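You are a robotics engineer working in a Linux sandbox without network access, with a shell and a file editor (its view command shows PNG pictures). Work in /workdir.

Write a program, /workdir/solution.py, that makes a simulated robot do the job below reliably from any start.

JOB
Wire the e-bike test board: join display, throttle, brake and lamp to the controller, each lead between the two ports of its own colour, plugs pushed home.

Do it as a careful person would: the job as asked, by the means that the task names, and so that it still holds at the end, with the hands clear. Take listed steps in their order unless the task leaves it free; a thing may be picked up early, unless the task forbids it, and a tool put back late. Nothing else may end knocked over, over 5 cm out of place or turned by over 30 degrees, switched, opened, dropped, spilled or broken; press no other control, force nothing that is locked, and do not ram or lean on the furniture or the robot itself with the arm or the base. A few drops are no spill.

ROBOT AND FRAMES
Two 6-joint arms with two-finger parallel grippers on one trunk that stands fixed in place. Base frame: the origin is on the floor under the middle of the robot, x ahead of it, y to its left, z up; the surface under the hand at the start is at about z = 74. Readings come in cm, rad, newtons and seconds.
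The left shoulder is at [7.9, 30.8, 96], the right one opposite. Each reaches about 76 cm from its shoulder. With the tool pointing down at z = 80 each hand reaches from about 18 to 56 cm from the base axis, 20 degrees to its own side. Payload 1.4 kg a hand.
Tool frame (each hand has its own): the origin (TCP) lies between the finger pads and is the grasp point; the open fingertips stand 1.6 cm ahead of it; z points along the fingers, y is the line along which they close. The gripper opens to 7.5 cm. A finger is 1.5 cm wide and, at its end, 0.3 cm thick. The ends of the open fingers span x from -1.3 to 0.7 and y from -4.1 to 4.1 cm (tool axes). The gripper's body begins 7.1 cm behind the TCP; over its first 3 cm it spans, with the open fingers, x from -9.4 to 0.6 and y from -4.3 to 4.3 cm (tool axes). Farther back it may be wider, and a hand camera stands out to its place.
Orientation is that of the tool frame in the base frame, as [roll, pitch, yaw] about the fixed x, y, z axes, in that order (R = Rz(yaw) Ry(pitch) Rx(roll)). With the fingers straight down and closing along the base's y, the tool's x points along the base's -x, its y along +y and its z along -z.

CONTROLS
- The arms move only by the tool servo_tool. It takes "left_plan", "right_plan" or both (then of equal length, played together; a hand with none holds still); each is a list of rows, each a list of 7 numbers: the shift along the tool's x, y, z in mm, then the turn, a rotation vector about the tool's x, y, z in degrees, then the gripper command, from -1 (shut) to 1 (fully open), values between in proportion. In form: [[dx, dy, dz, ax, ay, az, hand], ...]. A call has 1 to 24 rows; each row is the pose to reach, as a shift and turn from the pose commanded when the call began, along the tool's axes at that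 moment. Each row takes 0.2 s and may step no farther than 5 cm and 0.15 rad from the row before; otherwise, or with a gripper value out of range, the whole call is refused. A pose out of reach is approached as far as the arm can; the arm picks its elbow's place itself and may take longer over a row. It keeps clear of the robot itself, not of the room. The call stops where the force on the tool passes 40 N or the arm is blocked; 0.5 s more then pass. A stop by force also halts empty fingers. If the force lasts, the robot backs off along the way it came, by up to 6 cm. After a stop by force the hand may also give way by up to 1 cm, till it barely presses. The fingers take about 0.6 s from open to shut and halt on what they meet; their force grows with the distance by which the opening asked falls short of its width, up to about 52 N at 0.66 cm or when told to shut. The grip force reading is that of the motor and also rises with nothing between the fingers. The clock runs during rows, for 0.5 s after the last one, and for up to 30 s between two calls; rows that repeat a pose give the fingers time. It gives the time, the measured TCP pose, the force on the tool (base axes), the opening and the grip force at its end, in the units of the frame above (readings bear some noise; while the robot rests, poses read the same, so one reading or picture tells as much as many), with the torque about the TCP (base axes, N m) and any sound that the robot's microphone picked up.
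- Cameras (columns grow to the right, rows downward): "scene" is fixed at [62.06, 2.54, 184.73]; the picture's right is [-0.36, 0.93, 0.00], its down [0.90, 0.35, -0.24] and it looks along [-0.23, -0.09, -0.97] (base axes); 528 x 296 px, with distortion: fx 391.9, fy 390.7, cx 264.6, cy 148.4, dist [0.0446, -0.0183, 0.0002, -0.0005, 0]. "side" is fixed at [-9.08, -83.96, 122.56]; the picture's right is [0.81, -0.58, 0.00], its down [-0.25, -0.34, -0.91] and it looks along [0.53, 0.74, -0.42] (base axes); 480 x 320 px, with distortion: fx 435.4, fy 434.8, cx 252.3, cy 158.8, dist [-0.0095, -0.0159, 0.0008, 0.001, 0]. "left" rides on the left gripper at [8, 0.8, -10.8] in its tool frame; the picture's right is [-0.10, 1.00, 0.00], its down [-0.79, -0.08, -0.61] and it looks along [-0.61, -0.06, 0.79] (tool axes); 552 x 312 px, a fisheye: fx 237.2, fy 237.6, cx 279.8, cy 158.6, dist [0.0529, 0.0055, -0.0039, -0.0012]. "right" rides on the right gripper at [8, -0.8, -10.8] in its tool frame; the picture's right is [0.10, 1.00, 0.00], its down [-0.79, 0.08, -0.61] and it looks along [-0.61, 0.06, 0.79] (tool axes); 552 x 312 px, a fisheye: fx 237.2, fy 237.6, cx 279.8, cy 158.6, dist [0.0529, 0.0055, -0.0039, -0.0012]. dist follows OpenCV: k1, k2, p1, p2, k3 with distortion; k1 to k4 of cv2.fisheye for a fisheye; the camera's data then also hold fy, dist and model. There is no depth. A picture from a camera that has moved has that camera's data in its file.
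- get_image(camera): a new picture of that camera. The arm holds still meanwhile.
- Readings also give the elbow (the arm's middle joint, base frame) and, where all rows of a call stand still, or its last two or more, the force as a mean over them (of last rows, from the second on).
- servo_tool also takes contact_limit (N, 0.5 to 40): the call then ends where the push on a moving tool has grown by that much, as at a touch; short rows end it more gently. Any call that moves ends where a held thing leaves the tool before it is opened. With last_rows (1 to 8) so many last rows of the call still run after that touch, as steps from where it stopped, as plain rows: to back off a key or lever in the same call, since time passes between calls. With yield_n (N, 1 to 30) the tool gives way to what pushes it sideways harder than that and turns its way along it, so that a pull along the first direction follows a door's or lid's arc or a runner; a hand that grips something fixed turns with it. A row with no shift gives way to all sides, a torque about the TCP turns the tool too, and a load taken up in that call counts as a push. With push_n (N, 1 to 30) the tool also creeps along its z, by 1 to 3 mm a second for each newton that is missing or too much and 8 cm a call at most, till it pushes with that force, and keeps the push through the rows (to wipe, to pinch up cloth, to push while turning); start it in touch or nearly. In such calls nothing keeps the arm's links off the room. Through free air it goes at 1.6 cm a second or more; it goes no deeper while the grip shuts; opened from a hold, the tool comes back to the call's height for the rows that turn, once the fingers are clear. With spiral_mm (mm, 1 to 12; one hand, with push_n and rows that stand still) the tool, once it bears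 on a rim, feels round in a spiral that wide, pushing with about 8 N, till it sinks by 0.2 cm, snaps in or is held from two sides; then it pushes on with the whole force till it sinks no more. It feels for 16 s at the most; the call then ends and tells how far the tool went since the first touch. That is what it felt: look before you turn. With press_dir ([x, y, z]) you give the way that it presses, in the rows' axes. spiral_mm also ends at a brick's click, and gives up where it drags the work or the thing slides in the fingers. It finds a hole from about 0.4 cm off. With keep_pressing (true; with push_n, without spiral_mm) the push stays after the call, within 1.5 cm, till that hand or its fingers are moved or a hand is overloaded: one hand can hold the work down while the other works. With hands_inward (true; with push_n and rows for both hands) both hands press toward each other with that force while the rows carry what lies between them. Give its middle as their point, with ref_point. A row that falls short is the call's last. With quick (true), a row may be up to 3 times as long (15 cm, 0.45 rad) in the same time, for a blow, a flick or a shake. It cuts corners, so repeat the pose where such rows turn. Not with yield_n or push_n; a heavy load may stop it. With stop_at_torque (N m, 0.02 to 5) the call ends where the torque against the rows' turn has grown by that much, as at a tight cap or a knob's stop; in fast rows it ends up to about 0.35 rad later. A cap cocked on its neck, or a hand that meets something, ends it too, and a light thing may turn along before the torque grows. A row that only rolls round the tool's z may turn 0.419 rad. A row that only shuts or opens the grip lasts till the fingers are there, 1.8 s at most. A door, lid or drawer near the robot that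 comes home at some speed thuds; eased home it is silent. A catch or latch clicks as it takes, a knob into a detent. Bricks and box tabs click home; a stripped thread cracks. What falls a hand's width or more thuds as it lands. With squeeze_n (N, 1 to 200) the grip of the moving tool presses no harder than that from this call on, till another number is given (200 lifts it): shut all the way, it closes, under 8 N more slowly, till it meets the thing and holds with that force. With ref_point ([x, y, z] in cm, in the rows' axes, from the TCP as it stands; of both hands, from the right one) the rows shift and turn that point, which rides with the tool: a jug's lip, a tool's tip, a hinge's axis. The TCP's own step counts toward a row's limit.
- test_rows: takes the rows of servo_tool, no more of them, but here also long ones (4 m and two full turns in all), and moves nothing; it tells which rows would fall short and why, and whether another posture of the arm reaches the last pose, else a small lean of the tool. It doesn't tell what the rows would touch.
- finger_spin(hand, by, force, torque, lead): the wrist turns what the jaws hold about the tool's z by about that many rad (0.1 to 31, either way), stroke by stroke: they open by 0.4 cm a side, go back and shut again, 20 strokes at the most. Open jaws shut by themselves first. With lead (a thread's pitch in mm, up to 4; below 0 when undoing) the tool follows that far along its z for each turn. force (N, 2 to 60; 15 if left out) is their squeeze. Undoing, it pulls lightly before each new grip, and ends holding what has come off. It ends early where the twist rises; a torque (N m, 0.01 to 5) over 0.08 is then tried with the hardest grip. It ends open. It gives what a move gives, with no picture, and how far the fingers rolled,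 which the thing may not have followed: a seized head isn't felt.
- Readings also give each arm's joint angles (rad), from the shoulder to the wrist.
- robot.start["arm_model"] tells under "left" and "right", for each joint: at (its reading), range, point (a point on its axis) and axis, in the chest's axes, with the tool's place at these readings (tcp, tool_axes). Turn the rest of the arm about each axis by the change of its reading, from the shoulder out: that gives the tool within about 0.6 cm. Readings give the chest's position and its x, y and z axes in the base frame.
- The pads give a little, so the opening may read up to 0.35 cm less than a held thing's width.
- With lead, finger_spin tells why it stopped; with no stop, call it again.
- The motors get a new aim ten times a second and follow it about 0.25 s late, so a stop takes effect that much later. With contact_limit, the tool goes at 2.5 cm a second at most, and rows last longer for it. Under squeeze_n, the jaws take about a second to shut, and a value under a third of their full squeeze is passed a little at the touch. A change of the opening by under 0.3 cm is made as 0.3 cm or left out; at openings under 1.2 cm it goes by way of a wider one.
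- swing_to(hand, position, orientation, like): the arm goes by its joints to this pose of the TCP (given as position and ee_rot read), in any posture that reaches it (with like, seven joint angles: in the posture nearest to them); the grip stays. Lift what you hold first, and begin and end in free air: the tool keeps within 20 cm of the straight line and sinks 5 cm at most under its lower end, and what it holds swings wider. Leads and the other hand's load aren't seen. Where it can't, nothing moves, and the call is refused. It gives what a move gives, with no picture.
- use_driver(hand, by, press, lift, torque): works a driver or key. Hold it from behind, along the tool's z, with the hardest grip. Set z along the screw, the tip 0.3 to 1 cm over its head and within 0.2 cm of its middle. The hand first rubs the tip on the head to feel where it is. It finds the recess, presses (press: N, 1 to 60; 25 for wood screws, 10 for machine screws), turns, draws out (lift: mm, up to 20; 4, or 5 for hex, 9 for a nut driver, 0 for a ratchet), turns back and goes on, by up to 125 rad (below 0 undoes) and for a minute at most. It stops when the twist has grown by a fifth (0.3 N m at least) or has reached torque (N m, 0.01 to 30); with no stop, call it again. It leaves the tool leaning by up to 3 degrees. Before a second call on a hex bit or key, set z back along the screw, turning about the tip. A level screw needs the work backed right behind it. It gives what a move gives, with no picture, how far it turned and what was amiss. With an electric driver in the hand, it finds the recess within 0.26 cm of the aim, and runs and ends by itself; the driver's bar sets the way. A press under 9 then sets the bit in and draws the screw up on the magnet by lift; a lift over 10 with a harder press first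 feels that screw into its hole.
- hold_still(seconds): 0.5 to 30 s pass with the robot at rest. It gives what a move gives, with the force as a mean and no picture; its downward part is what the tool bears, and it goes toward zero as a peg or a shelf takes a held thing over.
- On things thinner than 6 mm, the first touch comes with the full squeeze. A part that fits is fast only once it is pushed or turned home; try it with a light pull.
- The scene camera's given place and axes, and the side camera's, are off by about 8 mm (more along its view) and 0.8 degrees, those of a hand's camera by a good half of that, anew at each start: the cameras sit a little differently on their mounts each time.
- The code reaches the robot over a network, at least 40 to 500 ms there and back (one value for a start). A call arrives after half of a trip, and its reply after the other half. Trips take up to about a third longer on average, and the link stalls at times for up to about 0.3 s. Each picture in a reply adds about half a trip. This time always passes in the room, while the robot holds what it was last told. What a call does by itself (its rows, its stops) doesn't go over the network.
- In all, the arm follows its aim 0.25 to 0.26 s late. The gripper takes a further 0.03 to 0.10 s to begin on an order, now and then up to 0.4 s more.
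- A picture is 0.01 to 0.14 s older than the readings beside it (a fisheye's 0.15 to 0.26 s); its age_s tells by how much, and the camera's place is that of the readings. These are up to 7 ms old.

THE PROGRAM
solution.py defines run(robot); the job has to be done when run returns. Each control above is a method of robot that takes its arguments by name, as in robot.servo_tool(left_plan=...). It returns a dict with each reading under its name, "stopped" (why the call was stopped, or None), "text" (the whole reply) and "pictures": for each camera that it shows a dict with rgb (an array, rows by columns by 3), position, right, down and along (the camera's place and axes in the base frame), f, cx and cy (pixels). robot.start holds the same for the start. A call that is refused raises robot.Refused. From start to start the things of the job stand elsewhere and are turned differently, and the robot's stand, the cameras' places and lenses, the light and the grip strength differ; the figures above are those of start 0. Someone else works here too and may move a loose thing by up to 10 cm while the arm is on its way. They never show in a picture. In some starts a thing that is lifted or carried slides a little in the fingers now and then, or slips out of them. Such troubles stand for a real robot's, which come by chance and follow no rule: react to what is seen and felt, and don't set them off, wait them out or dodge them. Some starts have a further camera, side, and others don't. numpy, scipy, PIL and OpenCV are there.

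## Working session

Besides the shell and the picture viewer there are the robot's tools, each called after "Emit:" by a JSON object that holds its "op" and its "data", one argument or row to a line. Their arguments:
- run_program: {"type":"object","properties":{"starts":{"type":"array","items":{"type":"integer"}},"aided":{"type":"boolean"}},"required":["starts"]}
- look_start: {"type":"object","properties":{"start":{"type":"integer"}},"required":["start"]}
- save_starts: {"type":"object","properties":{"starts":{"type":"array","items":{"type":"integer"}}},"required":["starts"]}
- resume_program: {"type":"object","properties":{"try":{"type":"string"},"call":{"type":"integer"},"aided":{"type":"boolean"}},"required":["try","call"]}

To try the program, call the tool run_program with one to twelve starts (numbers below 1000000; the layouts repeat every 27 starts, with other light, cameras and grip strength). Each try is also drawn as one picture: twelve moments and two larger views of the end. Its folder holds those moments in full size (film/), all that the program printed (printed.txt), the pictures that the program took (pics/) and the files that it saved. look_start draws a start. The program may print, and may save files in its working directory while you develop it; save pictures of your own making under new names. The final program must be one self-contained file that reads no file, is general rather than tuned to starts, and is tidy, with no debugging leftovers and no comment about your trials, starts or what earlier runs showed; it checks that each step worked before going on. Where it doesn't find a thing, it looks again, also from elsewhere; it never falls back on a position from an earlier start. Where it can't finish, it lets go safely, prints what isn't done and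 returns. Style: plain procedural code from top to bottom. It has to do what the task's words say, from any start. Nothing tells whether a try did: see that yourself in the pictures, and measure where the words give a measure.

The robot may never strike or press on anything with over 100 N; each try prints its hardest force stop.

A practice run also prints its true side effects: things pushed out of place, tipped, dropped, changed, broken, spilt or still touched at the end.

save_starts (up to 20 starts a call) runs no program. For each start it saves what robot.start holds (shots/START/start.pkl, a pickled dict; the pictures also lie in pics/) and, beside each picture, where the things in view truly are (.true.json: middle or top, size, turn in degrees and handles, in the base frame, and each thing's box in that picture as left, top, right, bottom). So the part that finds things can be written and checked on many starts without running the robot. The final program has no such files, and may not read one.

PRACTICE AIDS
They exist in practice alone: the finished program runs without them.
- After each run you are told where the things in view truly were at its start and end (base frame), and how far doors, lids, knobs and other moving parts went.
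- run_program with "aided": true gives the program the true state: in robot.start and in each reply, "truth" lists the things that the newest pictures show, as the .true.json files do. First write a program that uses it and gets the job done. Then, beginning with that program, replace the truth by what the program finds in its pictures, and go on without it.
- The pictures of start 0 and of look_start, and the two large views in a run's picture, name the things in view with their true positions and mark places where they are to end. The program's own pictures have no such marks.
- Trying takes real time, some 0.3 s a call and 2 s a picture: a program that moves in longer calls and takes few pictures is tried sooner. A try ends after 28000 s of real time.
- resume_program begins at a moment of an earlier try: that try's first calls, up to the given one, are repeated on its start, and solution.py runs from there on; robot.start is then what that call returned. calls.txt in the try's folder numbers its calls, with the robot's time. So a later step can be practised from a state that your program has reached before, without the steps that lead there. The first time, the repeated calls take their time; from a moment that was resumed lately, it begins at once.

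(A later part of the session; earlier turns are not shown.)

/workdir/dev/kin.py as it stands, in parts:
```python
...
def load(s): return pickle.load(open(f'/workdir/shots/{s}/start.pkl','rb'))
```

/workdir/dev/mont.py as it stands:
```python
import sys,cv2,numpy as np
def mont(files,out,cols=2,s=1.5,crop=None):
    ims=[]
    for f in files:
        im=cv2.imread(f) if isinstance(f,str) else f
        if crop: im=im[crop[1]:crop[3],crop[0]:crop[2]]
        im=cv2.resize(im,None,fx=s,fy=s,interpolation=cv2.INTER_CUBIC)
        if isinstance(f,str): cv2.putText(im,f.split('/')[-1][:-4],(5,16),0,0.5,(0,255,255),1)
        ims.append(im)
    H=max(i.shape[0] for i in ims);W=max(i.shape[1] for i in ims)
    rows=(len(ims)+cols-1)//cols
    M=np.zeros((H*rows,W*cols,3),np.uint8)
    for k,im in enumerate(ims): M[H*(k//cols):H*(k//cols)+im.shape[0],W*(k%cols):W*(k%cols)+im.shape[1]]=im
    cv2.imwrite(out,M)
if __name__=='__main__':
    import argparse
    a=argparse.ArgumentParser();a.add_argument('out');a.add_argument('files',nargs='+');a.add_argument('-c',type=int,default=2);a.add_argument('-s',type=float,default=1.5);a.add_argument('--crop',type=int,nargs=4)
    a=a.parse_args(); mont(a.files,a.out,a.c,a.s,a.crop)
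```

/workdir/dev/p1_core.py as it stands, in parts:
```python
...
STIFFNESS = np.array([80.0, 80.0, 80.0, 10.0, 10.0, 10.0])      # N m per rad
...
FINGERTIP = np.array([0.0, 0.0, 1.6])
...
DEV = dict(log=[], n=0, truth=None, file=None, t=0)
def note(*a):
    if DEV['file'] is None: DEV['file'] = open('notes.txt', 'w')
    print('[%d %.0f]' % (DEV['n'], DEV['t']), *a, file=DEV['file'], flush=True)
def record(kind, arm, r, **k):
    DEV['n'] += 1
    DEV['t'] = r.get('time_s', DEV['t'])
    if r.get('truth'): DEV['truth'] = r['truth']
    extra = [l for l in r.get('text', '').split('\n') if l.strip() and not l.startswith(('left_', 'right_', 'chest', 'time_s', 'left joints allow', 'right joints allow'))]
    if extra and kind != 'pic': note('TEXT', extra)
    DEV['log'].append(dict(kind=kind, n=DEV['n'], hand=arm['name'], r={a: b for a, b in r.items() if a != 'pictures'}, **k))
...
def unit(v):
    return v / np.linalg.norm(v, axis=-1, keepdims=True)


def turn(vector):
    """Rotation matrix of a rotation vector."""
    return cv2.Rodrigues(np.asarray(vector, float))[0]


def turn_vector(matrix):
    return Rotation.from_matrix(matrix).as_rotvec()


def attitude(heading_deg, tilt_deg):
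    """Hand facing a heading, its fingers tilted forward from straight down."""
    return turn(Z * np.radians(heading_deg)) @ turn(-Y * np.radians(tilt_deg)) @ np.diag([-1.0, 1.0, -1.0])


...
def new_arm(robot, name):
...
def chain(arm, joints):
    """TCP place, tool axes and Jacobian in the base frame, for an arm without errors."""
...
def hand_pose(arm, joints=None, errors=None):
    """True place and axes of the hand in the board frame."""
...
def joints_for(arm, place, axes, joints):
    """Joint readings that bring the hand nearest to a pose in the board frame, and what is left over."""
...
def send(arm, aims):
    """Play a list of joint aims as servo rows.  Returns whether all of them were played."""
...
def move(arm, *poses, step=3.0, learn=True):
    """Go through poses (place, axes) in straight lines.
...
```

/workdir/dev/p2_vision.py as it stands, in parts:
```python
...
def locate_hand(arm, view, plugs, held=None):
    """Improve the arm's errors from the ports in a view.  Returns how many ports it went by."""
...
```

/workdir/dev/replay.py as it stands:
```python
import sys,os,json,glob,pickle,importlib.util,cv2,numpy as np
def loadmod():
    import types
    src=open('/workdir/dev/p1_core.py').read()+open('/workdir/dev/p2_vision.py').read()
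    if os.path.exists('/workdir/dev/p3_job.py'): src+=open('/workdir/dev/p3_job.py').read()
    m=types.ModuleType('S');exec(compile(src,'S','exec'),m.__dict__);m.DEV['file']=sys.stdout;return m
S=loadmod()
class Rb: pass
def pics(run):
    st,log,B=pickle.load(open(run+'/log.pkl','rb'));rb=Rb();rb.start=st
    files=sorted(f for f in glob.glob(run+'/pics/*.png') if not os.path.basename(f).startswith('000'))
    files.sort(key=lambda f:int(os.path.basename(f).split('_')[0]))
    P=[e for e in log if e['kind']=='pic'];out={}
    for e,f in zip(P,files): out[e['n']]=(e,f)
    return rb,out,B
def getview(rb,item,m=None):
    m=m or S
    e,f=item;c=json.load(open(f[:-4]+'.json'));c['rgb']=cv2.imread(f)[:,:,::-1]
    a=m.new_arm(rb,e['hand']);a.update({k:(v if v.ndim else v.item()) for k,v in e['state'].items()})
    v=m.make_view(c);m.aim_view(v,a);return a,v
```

```bash
cd /workdir/dev; sed -i "s/'left joints allow', 'right joints allow'/'left joints allow', 'right joints allow', 'stops so far'/; /note('STOPPED'/d" p1_core.py; cat > /tmp/t.py <<'E'
import sys,io; sys.path.insert(0,'/workdir/dev')
from replay import *
S.DEV['file']=io.StringIO()
for run,ns,n0 in (('/workdir/runs/010_start12',range(33,50,2),23),('/workdir/runs/013_start12',list(range(46,64,2))+[70,72],42)):
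  rb,P,B=pics(run);st,log,B=pickle.load(open(run+'/log.pkl','rb'))
  aims={e['n']:e for e in log if e['kind']=='move'}
  a0,_=getview(rb,P[n0]);E0=a0['errors'].copy()
  held=(np.array([-.6,-.05,1.15]),S.unit(np.array([-.78,0,.62])))
  for n in ns:
    a,v=getview(rb,P[n])
    for k in range(2):
        a['covariance']=np.diag(np.r_[[1e-5]*16,[1]*3,[.05]*3]**2);a['last_look']=a['joints'];c=S.locate_hand(a,v,[],held)
    p,R=S.hand_pose(a);a['errors']=E0.copy();q,_=S.joints_for(a,p,R,a['joints'])
    r=aims[n-1]['r'];d=aims[n-1]['aim']-a['joints'];pp,RR,J=S.chain(a,a['joints'])
    lev=RR@(held[0]+2.6*held[1]);Jt=J[:3]-np.array([[0,-lev[2],lev[1]],[lev[2],0,-lev[0]],[-lev[1],lev[0],0]])@J[3:]
    w=1/np.array([.8,1.6,1.1,.19,.15,.14]);F=np.linalg.lstsq(Jt.T/100*w[:,None],S.STIFFNESS*d*w,rcond=None)[0]
    t=P[n][0]['r']['truth'];t=t['things'] if isinstance(t,dict) else t
    print(n,np.degrees(d),'flex0 %.2f'%np.degrees(q-a['joints'])[0],F,r.get('left_mean force'),[(x['centre'],x['yaw']) for x in t if 'board' in x['name']])
E
python3 /tmp/t.py
```

```text
33 [-0.89  1.88 -1.49 -1.38 -0.34 -0.8 ] flex0 0.30 [ 5.81 -0.93 -6.97] [-9.03, 2.61, 4.71] [([38.9, -0.2, 81.9], -91.0)]
35 [-0.66  0.76 -0.14 -6.98  1.03 -0.29] flex0 0.22 [ 9.42 -1.57 -6.49] [-4.52, -0.84, 5.66] [([38.9, -0.2, 81.9], -91.0)]
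37 [-1.07  0.48 -1.25 -7.83  2.07 -0.3 ] flex0 0.31 [ 9.89 -0.91 -4.99] [-6.52, -0.8, 3.66] [([38.9, -0.3, 81.9], -91.0)]
39 [ -1.57   0.2   -2.15 -11.01   3.38  -0.16] flex0 0.34 [12.9  -0.83 -5.  ] [-9.71, -0.78, 3.42] [([38.9, -0.3, 81.9], -91.0)]
41 [ -1.89   0.02  -2.9  -16.07   4.66  -0.12] flex0 0.41 [17.65 -1.4  -5.78] [-12.63, -0.61, 3.1] [([38.9, -0.3, 81.9], -91.0)]
43 [ -2.29  -0.35  -3.78 -19.11   5.91  -0.18] flex0 0.47 [20.18 -1.28 -5.22] [-16.28, -0.43, 2.99] [([38.9, -0.3, 81.9], -91.0)]
45 [ -2.66  -0.61  -4.62 -22.24   8.91  -0.05] flex0 0.62 [22.48  0.15 -3.26] [-18.0, -0.73, 2.05] [([38.9, -0.3, 81.9], -91.0)]
47 [ -3.21  -0.9   -5.45 -25.28   9.88  -0.16] flex0 0.63 [25.62  0.12 -3.6 ] [-20.81, -0.56, 2.15] [([38.9, -0.3, 81.9], -91.0)]
49 [ -2.48  -2.91  -6.24 -22.6   10.62  -0.19] flex0 0.67 [16.79  2.4   7.33] [-17.44, 0.4, -5.28] [([40.6, 0.2, 81.9], -93.0)]
46 [-0.12  0.5  -0.49 -0.67 -0.03 -0.26] flex0 0.02 [ 1.69 -0.35 -1.62] None [([38.9, -0.2, 81.9], -91.0)]
48 [-0.99 -0.97  0.2  -4.41  1.96 -0.55] flex0 -0.00 [ 4.45  0.47 -0.62] [-0.79, -2.68, 1.18] [([38.9, -0.2, 81.9], -91.0)]
50 [-1.43 -1.26 -0.98 -7.32  3.26 -0.75] flex0 0.10 [ 7.01  0.63 -0.08] [-4.14, -2.29, -0.32] [([38.9, -0.2, 81.9], -91.0)]
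52 [ -1.83  -1.56  -1.63 -10.61   4.42  -0.76] flex0 0.23 [10.09  0.58 -0.18] [-7.03, -2.66, -2.11] [([38.9, -0.2, 81.9], -91.0)]
54 [ -2.19  -0.06  -2.48 -13.37   5.65  -0.66] flex0 0.27 [16.06  0.29 -4.75] [-12.06, -1.76, 1.39] [([38.9, -0.2, 81.9], -91.0)]
56 [ -2.66  -0.25  -5.56 -16.57   6.67  -0.73] flex0 0.33 [18.73  0.1  -3.34] [-19.97, 1.82, 0.21] [([38.9, -0.2, 81.9], -91.0)]
58 [ -3.09  -0.58  -6.45 -19.78   7.75  -0.81] flex0 0.45 [21.69  0.09 -3.22] [-24.46, 3.63, 0.46] [([38.9, -0.2, 81.9], -91.0)]
60 [ -3.51  -0.9   -7.11 -22.96   8.92  -0.68] flex0 0.50 [24.73  0.12 -3.24] [-28.01, 3.46, 0.42] [([38.9, -0.2, 81.9], -91.0)]
62 [ -3.76  -1.48  -7.41 -26.13   9.96  -0.6 ] flex0 0.57 [26.84  0.22 -2.19] [-29.44, 2.64, 0.35] [([38.9, -0.2, 81.9], -91.0)]
70 [ -3.06  -0.86  -6.55 -22.03   8.64  -0.18] flex0 0.46 [22.83  0.18 -2.11] [-29.23, 4.58, 3.57] [([38.9, -0.2, 81.9], -91.0)]
72 [ -2.28   0.32  -3.99 -12.14   5.6   -0.56] flex0 0.42 [15.06  0.62 -4.06] [-21.81, 2.22, 3.53] [([38.9, -0.2, 81.9], -91.0)]
```

View /workdir/runs/013_start12/film.png

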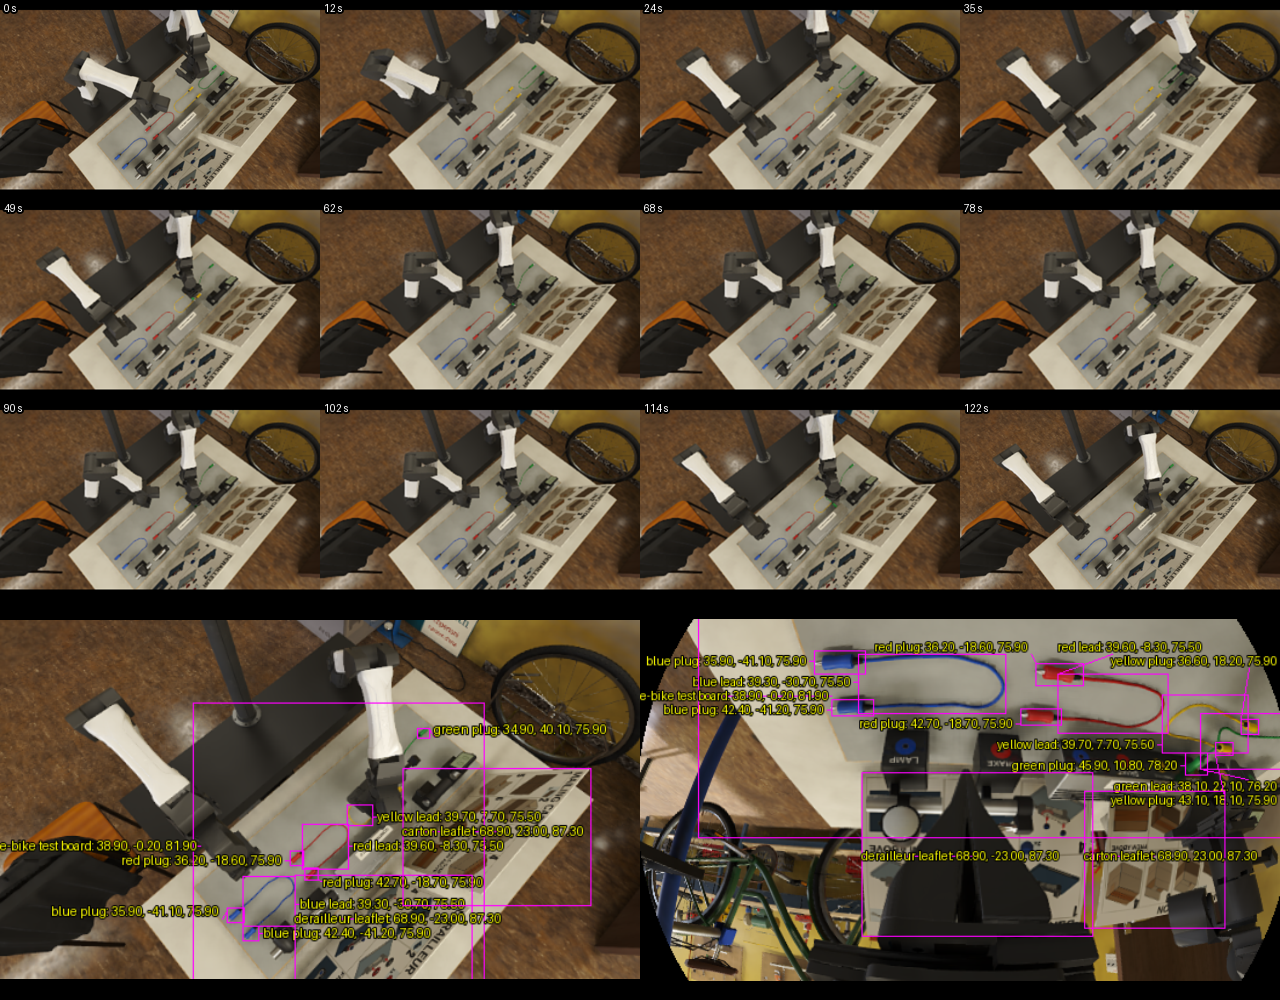

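```bash
cd /workdir/dev; python3 - <<'E'
src=open('p1_core.py').read()+'''
def run(robot):
    a=new_arm(robot,'left'); a['opening']=0.0
    note(np.diff(np.vstack([a['points'],a['tcp']]),axis=0))
    for name,Rr in (('pitch',attitude(0,42)),('roll',turn(X*np.radians(50))@attitude(0,0)),('both',turn(X*np.radians(38))@attitude(0,35))):
        spot=np.array([34,30,75.2])
        move(a,(spot+Z*10-Rr@FINGERTIP,Rr),(spot+Z*2-Rr@FINGERTIP,Rr))
        for d in (1,.3,-.4,-1,-1.6):
            move(a,(spot+Z*d-Rr@FINGERTIP,Rr),learn=False)
            if a['reply']['left_force'][2]>3: break
        q=a['joints'].copy(); pp,RR,J=chain(a,q)
        for F in range(6,46,2):
            f=-Z*F; aim=q+J.T@np.r_[f,np.cross(RR@FINGERTIP,f)]/100/STIFFNESS
            ok=send(a,[aim]*3); p1,R1,_=chain(a,aim); p0,R0,_=chain(a,a['joints'])
            if F>=18: note(name,F,np.degrees(aim-a['joints']),'%.1f cm %.1f deg'%(np.linalg.norm(p1-p0),np.degrees(np.linalg.norm(turn_vector(R1@R0.T)))),a['reply'].get('left_mean force'))
            if not ok: break
        else: send(a,[q])
        move(a,(spot+Z*10-Rr@FINGERTIP,Rr))
'''
open('../solution.py','w').write(src)
E
```

```text
(no output)
```

Emit:
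{"op": "run_program", "data": {
  "starts": [12]
}}

```text
start 12: the program crashed; ended at 105 s after 68 calls; force stops 4, the hardest at 58 N; side effects: none; picture: runs/014_start12/film.png
truly, at the start (base frame, cm): green lead middle [40.0, 30.2, 75.5]; green plug middle [43.4, 40.6, 75.9], turned -1.0 degrees; green plug middle [36.9, 40.6, 75.9], turned -1.0 degrees; yellow lead middle [39.7, 7.7, 75.5]; yellow plug middle [43.1, 18.1, 75.9], turned -1.0 degrees; yellow plug middle [36.6, 18.2, 75.9], turned -1.0 degrees; red lead middle [39.5, -8.3, 75.5]; red plug middle [42.7, -18.7, 75.9], turned 179.0 degrees; red plug middle [36.2, -18.6, 75.9], turned 179.0 degrees; blue lead middle [39.3, -30.7, 75.5]; blue plug middle [42.4, -41.2, 75.9], turned 179.0 degrees; blue plug middle [35.9, -41.1, 75.9], turned 179.0 degrees; e-bike test board middle [38.9, -0.2, 81.9], turned -91.0 degrees; carton leaflet middle [68.9, 23.0, 87.3], turned -90.0 degrees; derailleur leaflet middle [68.9, -23.0, 87.3], turned -90.0 degrees
truly, at the end (base frame, cm): green lead middle [40.0, 30.2, 75.5]; green plug middle [43.4, 40.6, 75.9], turned -1.0 degrees; green plug middle [36.9, 40.7, 75.9], turned 0.0 degrees; yellow lead middle [39.7, 7.7, 75.5]; yellow plug middle [43.1, 18.1, 75.9], turned -1.0 degrees; yellow plug middle [36.6, 18.2, 75.9], turned -1.0 degrees; red lead middle [39.5, -8.3, 75.5]; red plug middle [42.7, -18.7, 75.9], turned 179.0 degrees; red plug middle [36.2, -18.6, 75.9], turned 179.0 degrees; blue lead middle [39.3, -30.7, 75.5]; blue plug middle [42.4, -41.2, 75.9], turned 179.0 degrees; blue plug middle [35.9, -41.1, 75.9], turned 179.0 degrees; e-bike test board middle [38.9, -0.2, 81.9], turned -91.0 degrees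; derailleur leaflet middle [68.9, -23.0, 87.3], turned -90.0 degrees
Traceback (most recent call last):
  File "solution.py", line 248, in run
    move(a,(spot+Z*d-Rr@FINGERTIP,Rr),learn=False)
    ~~~~^^^^^^^^^^^^^^^^^^^^^^^^^^^^^^^^^^^^^^^^^^
  File "solution.py", line 229, in move
    if not send(arm, aims + [aims[-1]] * 2 + [joints + arm["lag"].mean(0)]):
           ~~~~^^^^^^^^^^^^^^^^^^^^^^^^^^^^^^^^^^^^^^^^^^^^^^^^^^^^^^^^^^^^
  File "solution.py", line 196, in send
    reply = arm["robot"].servo_tool(**{name + "_plan": rows})
Refused: row 10 steps farther than a row can; nothing moved
```

```bash
cd /workdir; cat $(ls -d runs/* | tail -1)/notes.txt | cut -c1-220
```

```text
[0 0] [[  1.74  -0.98   4.09]
 [  4.89  -2.72  25.8 ]
 [ 22.01 -12.3   -0.53]
 [  3.48  -1.94  -7.38]
 [ -3.46   1.87  -3.55]
 [ -4.43  -0.13 -13.08]]
[3 6] TEXT ['stopped in row 3 (left hand): the force on the tool passed its limit at 40 N (the readings are from after the stop); the commanded pose is now the measured one']
[4 8] TEXT ['stopped in row 3 (left hand): the force on the tool passed its limit at 40 N (the readings are from after the stop); the commanded pose is now the measured one']
[5 9] TEXT ['stopped in row 3 (left hand): the force on the tool passed its limit at 47 N (the readings are from after the stop); the commanded pose is now the measured one']
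[6 10] TEXT ['stopped in row 3 (left hand): the force on the tool passed its limit at 58 N (the readings are from after the stop); the commanded pose is now the measured one']
[7 11] TEXT ["left hand out of reach, approached as far as the arm can: row 2 (row 2: the arm would meet the robot's body; short by 1.0 cm and 0.035 rad)"]
[8 12] TEXT ["left hand out of reach, approached as far as the arm can: row 1 (row 1: the arm would meet the robot's body; short by 1.3 cm and 0.052 rad)"]
[9 13] TEXT ["left hand out of reach, approached as far as the arm can: row 1 (row 1: the arm would meet the robot's body; short by 1.2 cm and 0.052 rad)"]
[10 14] TEXT ["left hand out of reach, approached as far as the arm can: row 1 (row 1: the arm would meet the robot's body; short by 1.2 cm and 0.052 rad)"]
[11 15] TEXT ["left hand out of reach, approached as far as the arm can: row 1 (row 1: the arm would meet the robot's body; short by 1.3 cm and 0.052 rad)"]
[12 16] TEXT ["left hand out of reach, approached as far as the arm can: row 1 (row 1: the arm would meet the robot's body; short by 1.2 cm and 0.052 rad)"]
[13 17] TEXT ["left hand out of reach, approached as far as the arm can: row 1 (row 1: the arm would meet the robot's body; short by 1.3 cm and 0.052 rad)"]
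[13 17] pitch 18 [ 0.17  5.02  1.75 15.51  0.1   0.11] 10.6 cm 22.3 deg None
[14 18] TEXT ["left hand out of reach, approached as far as the arm can: row 1 (row 1: the arm would meet the robot's body; short by 1.3 cm and 0.052 rad)"]
[14 18] pitch 20 [ 0.17  5.43  2.06 17.36  0.1   0.11] 11.8 cm 24.9 deg None
[15 19] TEXT ["left hand out of reach, approached as far as the arm can: row 1 (row 1: the arm would meet the robot's body; short by 1.3 cm and 0.052 rad)"]
[15 19] pitch 22 [ 0.17  5.84  2.36 19.22  0.1   0.11] 13.1 cm 27.4 deg None
[16 20] TEXT ["left hand out of reach, approached as far as the arm can: row 1 (row 1: the arm would meet the robot's body; short by 1.3 cm and 0.052 rad)"]
[16 20] pitch 24 [ 0.17  6.25  2.66 21.08  0.09  0.11] 14.3 cm 30.0 deg None
[17 21] TEXT ["left hand out of reach, approached as far as the arm can: row 1 (row 1: the arm would meet the robot's body; short by 1.3 cm and 0.052 rad)"]
[17 21] pitch 26 [ 0.17  6.66  2.85 22.93  0.09  0.11] 15.4 cm 32.4 deg None
[18 22] TEXT ["left hand out of reach, approached as far as the arm can: row 1 (row 1: the arm would meet the robot's body; short by 1.2 cm and 0.052 rad)"]
[18 22] pitch 28 [ 0.29  7.07  3.15 24.79  0.09  0.11] 16.6 cm 35.0 deg None
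[19 23] TEXT ["left hand out of reach, approached as far as the arm can: row 1 (row 1: the arm would meet the robot's body; short by 1.2 cm and 0.052 rad)"]
[19 23] pitch 30 [ 0.29  7.49  3.46 26.65  0.09  0.23] 17.7 cm 37.6 deg None
[20 24] TEXT ["left hand out of reach, approached as far as the arm can: row 1 (row 1: the arm would meet the robot's body; short by 1.2 cm and 0.052 rad)"]
[20 24] pitch 32 [ 0.29  7.9   3.76 28.51  0.09  0.23] 18.9 cm 40.2 deg None
[21 25] TEXT ["left hand out of reach, approached as far as the arm can: row 1 (row 1: the arm would meet the robot's body; short by 1.2 cm and 0.052 rad)"]
[21 25] pitch 34 [ 0.29  8.31  4.06 30.36  0.08  0.23] 20.1 cm 42.7 deg None
[22 26] TEXT ["left hand out of reach, approached as far as the arm can: row 1 (row 1: the arm would meet the robot's body; short by 1.3 cm and 0.052 rad)"]
[22 26] pitch 36 [ 0.29  8.72  4.37 32.22  0.08  0.23] 21.2 cm 45.3 deg None
[23 27] TEXT ["left hand out of reach, approached as far as the arm can: row 1 (row 1: the arm would meet the robot's body; short by 1.2 cm and 0.052 rad)"]
[23 27] pitch 38 [ 0.29  9.13  4.67 34.08  0.08  0.22] 22.3 cm 47.9 deg None
[24 28] TEXT ["left hand out of reach, approached as far as the arm can: row 1 (row 1: the arm would meet the robot's body; short by 1.3 cm and 0.052 rad)"]
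[24 28] pitch 40 [ 0.29  9.54  4.97 35.93  0.08  0.22] 23.4 cm 50.4 deg None
[25 29] TEXT ["left hand out of reach, approached as far as the arm can: row 1 (row 1: the arm would meet the robot's body; short by 1.2 cm and 0.052 rad)"]
[25 29] pitch 42 [ 0.29  9.95  5.28 37.79  0.08  0.22] 24.6 cm 53.0 deg None
[26 30] TEXT ["left hand out of reach, approached as far as the arm can: row 1 (row 1: the arm would meet the robot's body; short by 1.3 cm and 0.052 rad)"]
[26 30] pitch 44 [ 0.29 10.36  5.58 39.65  0.08  0.22] 25.6 cm 55.6 deg None
[28 34] TEXT ['left hand out of reach, approached as far as the arm can: row 2 (row 2: joint 4 at its end (1 is at the shoulder); short by 2.0 cm and 0.087 rad)']
[29 35] TEXT ['left hand out of reach, approached as far as the arm can: row 1 (row 1: joint 4 at its end (1 is at the shoulder); short by 1.9 cm and 0.105 rad)']
[31 40] TEXT ['left hand out of reach, approached as far as the arm can: row 7 (row 7: joint 4 at its end (1 is at the shoulder); short by 2.3 cm and 0.122 rad)']
[33 45] TEXT ['left hand out of reach, approached as far as the arm can: row 8 (row 8: joint 4 at its end (1 is at the shoulder); short by 2.6 cm and 0.122 rad)']
[35 50] TEXT ['left hand out of reach, approached as far as the arm can: row 10 (row 10: joint 4 at its end (1 is at the shoulder); short by 3.4 cm and 0.14 rad)']
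[37 56] TEXT ['left hand out of reach, approached as far as the arm can: row 9 (row 9: joint 4 at its end (1 is at the shoulder); short by 1.6 cm and 0.07 rad)']
[38 59] TEXT ['left hand out of reach, approached as far as the arm can: row 12 (row 12: the arm would meet the other arm; short by 2.3 cm and 0.087 rad)']
[39 60] TEXT ['left hand out of reach, approached as far as the arm can: row 2 (row 2: the arm would meet the other arm; short by 2.7 cm and 0.105 rad)']
[40 62] TEXT ['left hand out of reach, approached as far as the arm can: row 2 (row 2: the arm would meet the other arm; short by 0.3 cm and 0.017 rad)']
[41 63] TEXT ['left hand out of reach, approached as far as the arm can: row 2 (row 2: the arm would meet the other arm; short by 0.6 cm and 0.017 rad)']
[42 64] TEXT ['left hand out of reach, approached as far as the arm can: row 1 (row 1: the arm would meet the other arm; short by 2.4 cm and 0.07 rad)']
[43 65] TEXT ['left hand out of reach, approached as far as the arm can: row 1 (row 1: the arm would meet the other arm; short by 2.3 cm and 0.07 rad)']
[44 66] TEXT ['left hand out of reach, approached as far as the arm can: row 1 (row 1: the arm would meet the other arm; short by 2.3 cm and 0.07 rad)']
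[45 67] TEXT ['left hand out of reach, approached as far as the arm can: row 1 (row 1: the arm would meet the other arm; short by 2.3 cm and 0.07 rad)']
[46 68] TEXT ['left hand out of reach, approached as far as the arm can: row 1 (row 1: the arm would meet the other arm; short by 2.3 cm and 0.07 rad)']
[47 69] TEXT ['left hand out of reach, approached as far as the arm can: row 1 (row 1: the arm would meet the other arm; short by 2.3 cm and 0.07 rad)']
[47 69] roll 18 [-0.4  11.7   2.27 27.31  4.99  0.8 ] 21.9 cm 41.5 deg None
[48 70] TEXT ['left hand out of reach, approached as far as the arm can: row 1 (row 1: the arm would meet the other arm; short by 2.1 cm and 0.07 rad)']
[48 70] roll 20 [-0.4  12.49  2.86 30.09  4.92  0.89] 23.8 cm 45.6 deg None
[49 70] TEXT ['left hand out of reach, approached as far as the arm can: row 1 (row 1: the arm would meet the other arm; short by 2.2 cm and 0.07 rad)']
[49 70] roll 22 [-0.4  13.27  3.56 32.87  4.85  0.98] 25.8 cm 49.8 deg None
[50 72] TEXT ['left hand out of reach, approached as far as the arm can: row 1 (row 1: the arm would meet the other arm; short by 2.1 cm and 0.07 rad)']
[50 72] roll 24 [-0.4  14.06  4.27 35.65  4.78  1.07] 27.7 cm 54.1 deg None
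[51 72] TEXT ['left hand out of reach, approached as far as the arm can: row 1 (row 1: the arm would meet the other arm; short by 2.2 cm and 0.07 rad)']
[51 72] roll 26 [-0.4  14.9   4.97 38.43  4.71  1.16] 29.6 cm 58.4 deg None
[52 73] TEXT ['left hand out of reach, approached as far as the arm can: row 1 (row 1: the arm would meet the other arm; short by 2.0 cm and 0.07 rad)']
[52 73] roll 28 [-0.4  15.69  5.67 41.21  4.64  1.25] 31.4 cm 62.6 deg None
[53 74] TEXT ['left hand out of reach, approached as far as the arm can: row 1 (row 1: the arm would meet the other arm; short by 1.9 cm and 0.07 rad)']
[53 74] roll 30 [-0.4  16.47  6.26 43.99  4.57  1.34] 33.1 cm 66.7 deg None
[54 75] TEXT ['left hand out of reach, approached as far as the arm can: row 1 (row 1: the arm would meet the other arm; short by 2.0 cm and 0.07 rad)']
[54 75] roll 32 [-0.4  17.25  6.97 46.77  4.51  1.43] 34.7 cm 71.0 deg None
[55 76] TEXT ['left hand out of reach, approached as far as the arm can: row 1 (row 1: the arm would meet the other arm; short by 2.0 cm and 0.07 rad)']
[55 76] roll 34 [-0.4  18.04  7.67 49.54  4.44  1.52] 36.3 cm 75.2 deg None
[56 77] TEXT ['left hand out of reach, approached as far as the arm can: row 1 (row 1: the arm would meet the other arm; short by 2.0 cm and 0.07 rad)']
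[56 77] roll 36 [-0.4  18.82  8.38 52.32  4.37  1.61] 37.9 cm 79.4 deg None
[57 78] TEXT ['left hand out of reach, approached as far as the arm can: row 1 (row 1: the arm would meet the other arm; short by 1.9 cm and 0.07 rad)']
[57 78] roll 38 [-0.4  19.61  9.08 55.1   4.3   1.7 ] 39.3 cm 83.7 deg None
[58 79] TEXT ['left hand out of reach, approached as far as the arm can: row 1 (row 1: the arm would meet the other arm; short by 1.8 cm and 0.07 rad)']
[58 79] roll 40 [-0.4  20.39  9.78 57.94  4.23  1.78] 40.7 cm 88.0 deg None
[59 80] TEXT ['left hand out of reach, approached as far as the arm can: row 1 (row 1: the arm would meet the other arm; short by 1.9 cm and 0.07 rad)']
[59 80] roll 42 [-0.4  21.18 10.37 60.72  4.16  1.87] 42.0 cm 92.1 deg None
[60 81] TEXT ['left hand out of reach, approached as far as the arm can: row 1 (row 1: the arm would meet the other arm; short by 1.8 cm and 0.07 rad)']
[60 81] roll 44 [-0.4  21.96 11.08 63.5   4.09  1.96] 43.2 cm 96.4 deg None
[61 84] TEXT ['left hand out of reach, approached as far as the arm can: row 11 (row 11: joint 4 at its end (1 is at the shoulder); short by 1.7 cm and 0.07 rad)']
[62 85] TEXT ['left hand out of reach, approached as far as the arm can: row 1 (row 1: joint 4 at its end (1 is at the shoulder); short by 2.9 cm and 0.122 rad)']
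[63 89] TEXT ['left hand out of reach, approached as far as the arm can: row 14 (row 14: the arm is stretched; short by 0.3 cm and 0.017 rad)']
[66 102] TEXT ['left hand out of reach, approached as far as the arm can: row 13 (row 13: joint 4 at its end (1 is at the shoulder); short by 1.1 cm and 0.035 rad)']
[67 104] TEXT ['left hand out of reach, approached as far as the arm can: row 10 (row 10: the arm is stretched; short by 0.7 cm and 0.017 rad)']
```

```bash
cd /workdir; ls runs/014_start12/film; head -12 runs/014_start12/calls.txt; F=$(ls runs/014_start12/film/* | head -3); python3 dev/mont.py v/a.png $F shots/12/pics/000_side.png -c 2 -s 1.4 || ls shots/12 shots/12/*
```

```text
00_0s.png
01_11s.png
02_17s.png
03_29s.png
04_35s.png
05_48s.png
06_53s.png
07_65s.png
08_71s.png
09_84s.png
10_95s.png
11_105s.png
1 3.7 s servo_tool
2 5.3 s servo_tool
3 6.5 s servo_tool
4 7.8 s servo_tool
5 9.0 s servo_tool
6 10.3 s servo_tool
7 11.4 s servo_tool
8 12.4 s servo_tool
9 13.4 s servo_tool
10 14.4 s servo_tool
11 15.4 s servo_tool
12 16.4 s servo_tool
```

View /workdir/v/a.png

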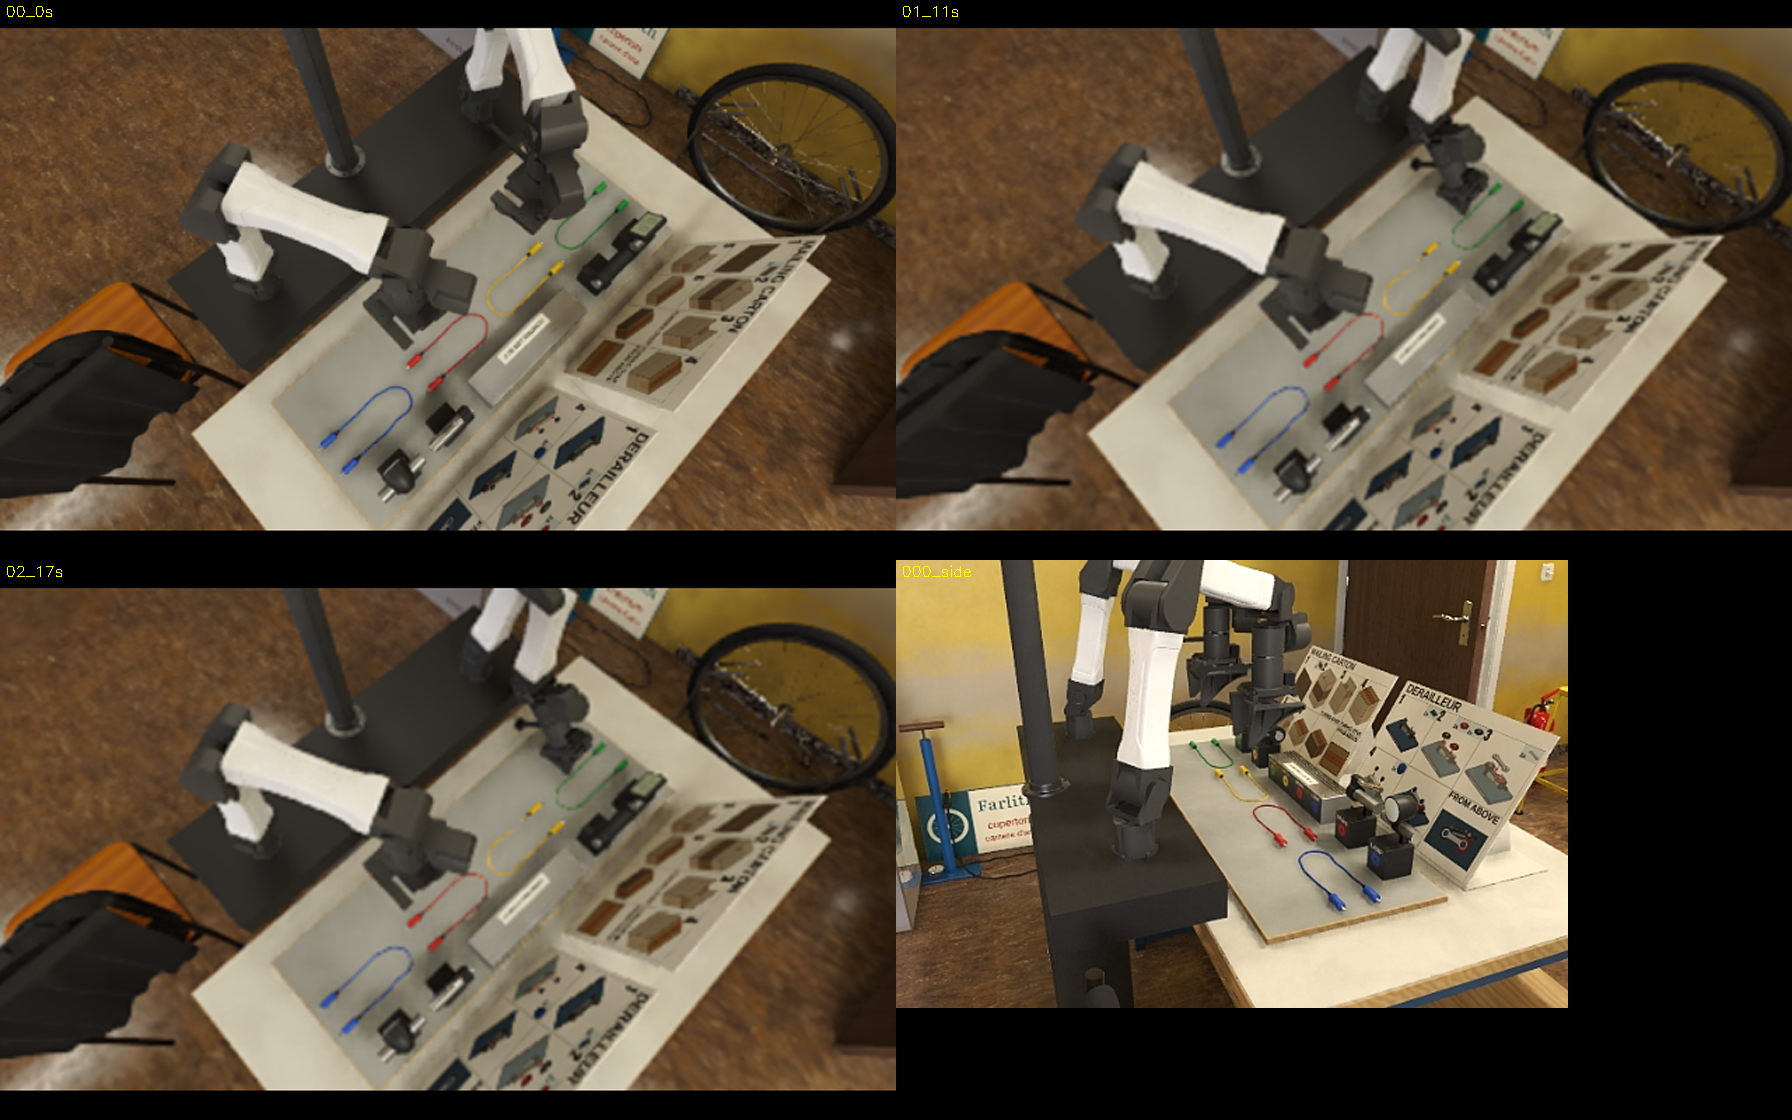

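```bash
cd /workdir/dev; python3 - <<'E'
src=open('p1_core.py').read()+'''
import re
def run(robot):
    a=new_arm(robot,'left'); b=new_arm(robot,'right')
    move(b,(np.array([30,-45,97.]),attitude(0,10)))
    move(a,(np.array([42,25,90.]),attitude(0,20)))
    p0,R0,_=chain(a,a['aim']); first=True
    for hd,tilt,roll in ((0,0,0),(0,20,0),(0,40,0),(0,48,0),(0,42,30),(0,42,-30),(45,40,0),(-45,40,0),(-40,20,0),(85,0,0),(-85,0,0)):
        out=[]
        for y in (-10,4,12,22,30,36,44):
            Rr=turn(X*np.radians(roll))@attitude(hd,tilt); xs=np.arange(46,16,-1.5)
            rows=[np.r_[R0.T@(np.array([x,y,76.3])-p0)*10,np.degrees(turn_vector(R0.T@Rr)),1].tolist() for x in xs]
            t=robot.test_rows(left_plan=rows)['text']
            if first: note(t); first=False
            m=re.findall(r"rows? (\\d+)[^:;]*: ([^;)]*)",t)
            out.append(' '.join('%.1f:%s'%(xs[int(k)-1],w[-12:]) for k,w in m[:2]) or 'ok')
        note(hd,tilt,roll,out)
'''
open('../solution.py','w').write(src)
E
```

```text
(no output)
```

Emit:
{"op": "run_program", "data": {
  "starts": [12],
  "aided": true
}}

```text
start 12: the program ran to its end; ended at 27 s after 79 calls; force stops 0; side effects: none; picture: runs/015_start12/film.png
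truly, at the start (base frame, cm): green lead middle [40.0, 30.2, 75.5]; green plug middle [43.4, 40.6, 75.9], turned -1.0 degrees; green plug middle [36.9, 40.6, 75.9], turned -1.0 degrees; yellow lead middle [39.7, 7.7, 75.5]; yellow plug middle [43.1, 18.1, 75.9], turned -1.0 degrees; yellow plug middle [36.6, 18.2, 75.9], turned -1.0 degrees; red lead middle [39.5, -8.3, 75.5]; red plug middle [42.7, -18.7, 75.9], turned 179.0 degrees; red plug middle [36.2, -18.6, 75.9], turned 179.0 degrees; blue lead middle [39.3, -30.7, 75.5]; blue plug middle [42.4, -41.2, 75.9], turned 179.0 degrees; blue plug middle [35.9, -41.1, 75.9], turned 179.0 degrees; e-bike test board middle [38.9, -0.2, 81.9], turned -91.0 degrees; carton leaflet middle [68.9, 23.0, 87.3], turned -90.0 degrees; derailleur leaflet middle [68.9, -23.0, 87.3], turned -90.0 degrees
truly, at the end (base frame, cm): green lead middle [40.0, 30.2, 75.5]; green plug middle [43.4, 40.6, 75.9], turned -1.0 degrees; green plug middle [36.9, 40.6, 75.9], turned -1.0 degrees; yellow lead middle [39.7, 7.7, 75.5]; yellow plug middle [43.1, 18.1, 75.9], turned -1.0 degrees; yellow plug middle [36.6, 18.2, 75.9], turned -1.0 degrees; red lead middle [39.5, -8.3, 75.5]; red plug middle [42.7, -18.7, 75.9], turned 179.0 degrees; red plug middle [36.2, -18.6, 75.9], turned 179.0 degrees; blue lead middle [39.3, -30.7, 75.5]; blue plug middle [42.4, -41.2, 75.9], turned 179.0 degrees; blue plug middle [35.9, -41.1, 75.9], turned 179.0 degrees; carton leaflet middle [68.9, 23.0, 87.3], turned -90.0 degrees; e-bike test board middle [38.9, -0.2, 81.9], turned -91.0 degrees
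```

```bash
cd /workdir; cat $(ls -d runs/* | tail -1)/notes.txt | cut -c1-420
```

```text
[2 6] left hand would fall short: row 1, 2, 3, 4, 5, 6 (row 1: the arm can't take that pose from this posture; short by 7.6 cm and 0.087 rad; another posture of the arm reaches the last pose)
[2 6] 0 0 0 ['46.0:this posture', 'ok', 'ok', "19.0:robot's body", "19.0:robot's body", "19.0:robot's body", 'ok']
[2 6] 0 20 0 ['46.0:this posture', "29.5:robot's body", "29.5:robot's body", "29.5:robot's body", "29.5:robot's body", "29.5:robot's body", "19.0:robot's body"]
[2 6] 0 40 0 ["31.0:robot's body", "31.0:robot's body", "31.0:robot's body", "31.0:robot's body", "31.0:robot's body", "31.0:robot's body", "20.5:robot's body"]
[2 6] 0 48 0 ["31.0:robot's body", "31.0:robot's body", "31.0:robot's body", "31.0:robot's body", "31.0:robot's body", "31.0:robot's body", "23.5:robot's body"]
[2 6] 0 42 30 ['46.0:this posture', "31.0:robot's body", "31.0:robot's body", "31.0:robot's body", "31.0:robot's body", "31.0:robot's body", "31.0:robot's body"]
[2 6] 0 42 -30 ["31.0:robot's body", "31.0:robot's body", "31.0:robot's body", "31.0:robot's body", "31.0:robot's body", "31.0:robot's body", "20.5:robot's body"]
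[2 6] 45 40 0 ['46.0:this posture', "28.0:robot's body", "28.0:robot's body", "28.0:robot's body", "28.0:robot's body", "28.0:robot's body", "28.0:robot's body"]
[2 6] -45 40 0 ["26.5:robot's body", "26.5:robot's body", "26.5:robot's body", "26.5:robot's body", "26.5:robot's body", "23.5:robot's body", "23.5:robot's body"]
[2 6] -40 20 0 ["26.5:robot's body", "26.5:robot's body", "26.5:robot's body", "26.5:robot's body", "26.5:robot's body", "25.0:robot's body", "22.0:robot's body"]
[2 6] 85 0 0 ['46.0:the shoulder', '37.0:the shoulder', '25.0:the shoulder', "22.0:robot's body", "22.0:robot's body", "22.0:robot's body", 'ok']
[2 6] -85 0 0 ['46.0:this posture', "22.0:robot's body", "22.0:robot's body", "22.0:robot's body", "22.0:robot's body", "22.0:robot's body", "22.0:robot's body"]
```

```bash
cd /workdir/dev; cat reach2.py | head -12; python3 - <<'E'
src=open('p1_core.py').read()+'''
def run(robot):
    a=new_arm(robot,'left'); a['opening']=0.0; b=new_arm(robot,'right')
    move(b,(np.array([30,-45,97.]),attitude(0,10)))
    for name,Rr in (('pitch',attitude(-10,42)),('side',turn(X*np.radians(-45))@attitude(0,10)),('both',turn(X*np.radians(-35))@attitude(0,35))):
        spot=np.array([40,23,75.2])
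        move(a,(spot+Z*12-Rr@FINGERTIP,Rr)); move(a,(spot+Z*2-Rr@FINGERTIP,Rr))
        for d in (1,.3,-.4,-1):
            if not move(a,(spot+Z*d-Rr@FINGERTIP,Rr),learn=False) or 'reach' in a['reply']['text']: return
        q=a['joints'].copy(); pp,RR,J=chain(a,q); note(np.degrees(q),hand_pose(a)[0])
        for F in range(6,46,2):
            f=-Z*F; aim=q+J.T@np.r_[f,np.cross(RR@FINGERTIP,f)]/100/STIFFNESS; before=a['joints']
            ok=send(a,[aim]*3); p1,R1,_=chain(a,aim); p0,R0,_=chain(a,before)
            if F>=22: note(name,F,np.degrees(aim-before),'%.1f cm %.1f deg'%(np.linalg.norm(p1-p0),np.degrees(np.linalg.norm(turn_vector(R1@R0.T)))),a['reply'].get('left_mean force'))
            if not ok: break
            if 'reach' in a['reply']['text']: send(a,[q]); return
        else: send(a,[q])
        move(a,(spot+Z*10-Rr@FINGERTIP,Rr))
'''
open('../solution.py','w').write(src)
E
```

```text
import sys,json,glob; from e2 import *
from kin import load
class Rb: pass
def board(s):
    T={}
    for f in glob.glob(f'../shots/{s}/pics/*.true.json'):
        for x in json.load(open(f))['things']:
            if 'plug' in x['name']: T[tuple(x['centre'])]=x
    pl=np.array(list(T)); d=pl[pl[:,1]>pl[:,1].mean()].mean(0)-pl[pl[:,1]<pl[:,1].mean()].mean(0); yaw=np.degrees(np.arctan2(-d[0],d[1]))
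    RB=turn(Z*np.radians(yaw)); return pl.mean(0)*[1,1,0]-RB@[.75,0,0],yaw
if __name__=='__main__':
  for s in range(27):
```

Emit:
{"op": "run_program", "data": {
  "starts": [12],
  "aided": true
}}

```text
start 12: the program ran to its end; ended at 14 s after 6 calls; force stops 1, the hardest at 41 N; side effects: eb green lead is still touched; picture: runs/016_start12/film.png
truly, at the start (base frame, cm): green lead middle [40.0, 30.2, 75.5]; green plug middle [43.4, 40.6, 75.9], turned -1.0 degrees; green plug middle [36.9, 40.6, 75.9], turned -1.0 degrees; yellow lead middle [39.7, 7.7, 75.5]; yellow plug middle [43.1, 18.1, 75.9], turned -1.0 degrees; yellow plug middle [36.6, 18.2, 75.9], turned -1.0 degrees; red lead middle [39.5, -8.3, 75.5]; red plug middle [42.7, -18.7, 75.9], turned 179.0 degrees; red plug middle [36.2, -18.6, 75.9], turned 179.0 degrees; blue lead middle [39.3, -30.7, 75.5]; blue plug middle [42.4, -41.2, 75.9], turned 179.0 degrees; blue plug middle [35.9, -41.1, 75.9], turned 179.0 degrees; e-bike test board middle [38.9, -0.2, 81.9], turned -91.0 degrees; carton leaflet middle [68.9, 23.0, 87.3], turned -90.0 degrees; derailleur leaflet middle [68.9, -23.0, 87.3], turned -90.0 degrees
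truly, at the end (base frame, cm): green lead middle [40.0, 30.2, 75.5]; green plug middle [43.2, 40.6, 75.9], turned -1.0 degrees; green plug middle [37.0, 40.6, 75.9], turned -1.0 degrees; yellow lead middle [39.7, 7.7, 75.5]; yellow plug middle [43.1, 18.1, 75.9], turned -1.0 degrees; yellow plug middle [36.6, 18.2, 75.9], turned -1.0 degrees; red lead middle [39.5, -8.3, 75.5]; red plug middle [42.7, -18.7, 75.9], turned 179.0 degrees; red plug middle [36.2, -18.6, 75.9], turned 179.0 degrees; blue lead middle [39.3, -30.7, 75.5]; blue plug middle [42.4, -41.2, 75.9], turned 179.0 degrees; blue plug middle [35.9, -41.1, 75.9], turned 179.0 degrees; e-bike test board middle [38.9, -0.3, 81.9], turned -91.0 degrees; carton leaflet middle [68.9, 23.0, 87.3], turned -90.0 degrees
```

```bash
cd /workdir; cat $(ls -d runs/* | tail -1)/notes.txt | cut -c1-200 | head -50
```

```text
[6 14] TEXT ['stopped in row 4 (left hand): the force on the tool passed its limit at 41 N (the readings are from after the stop); the commanded pose is now the measured one']
```

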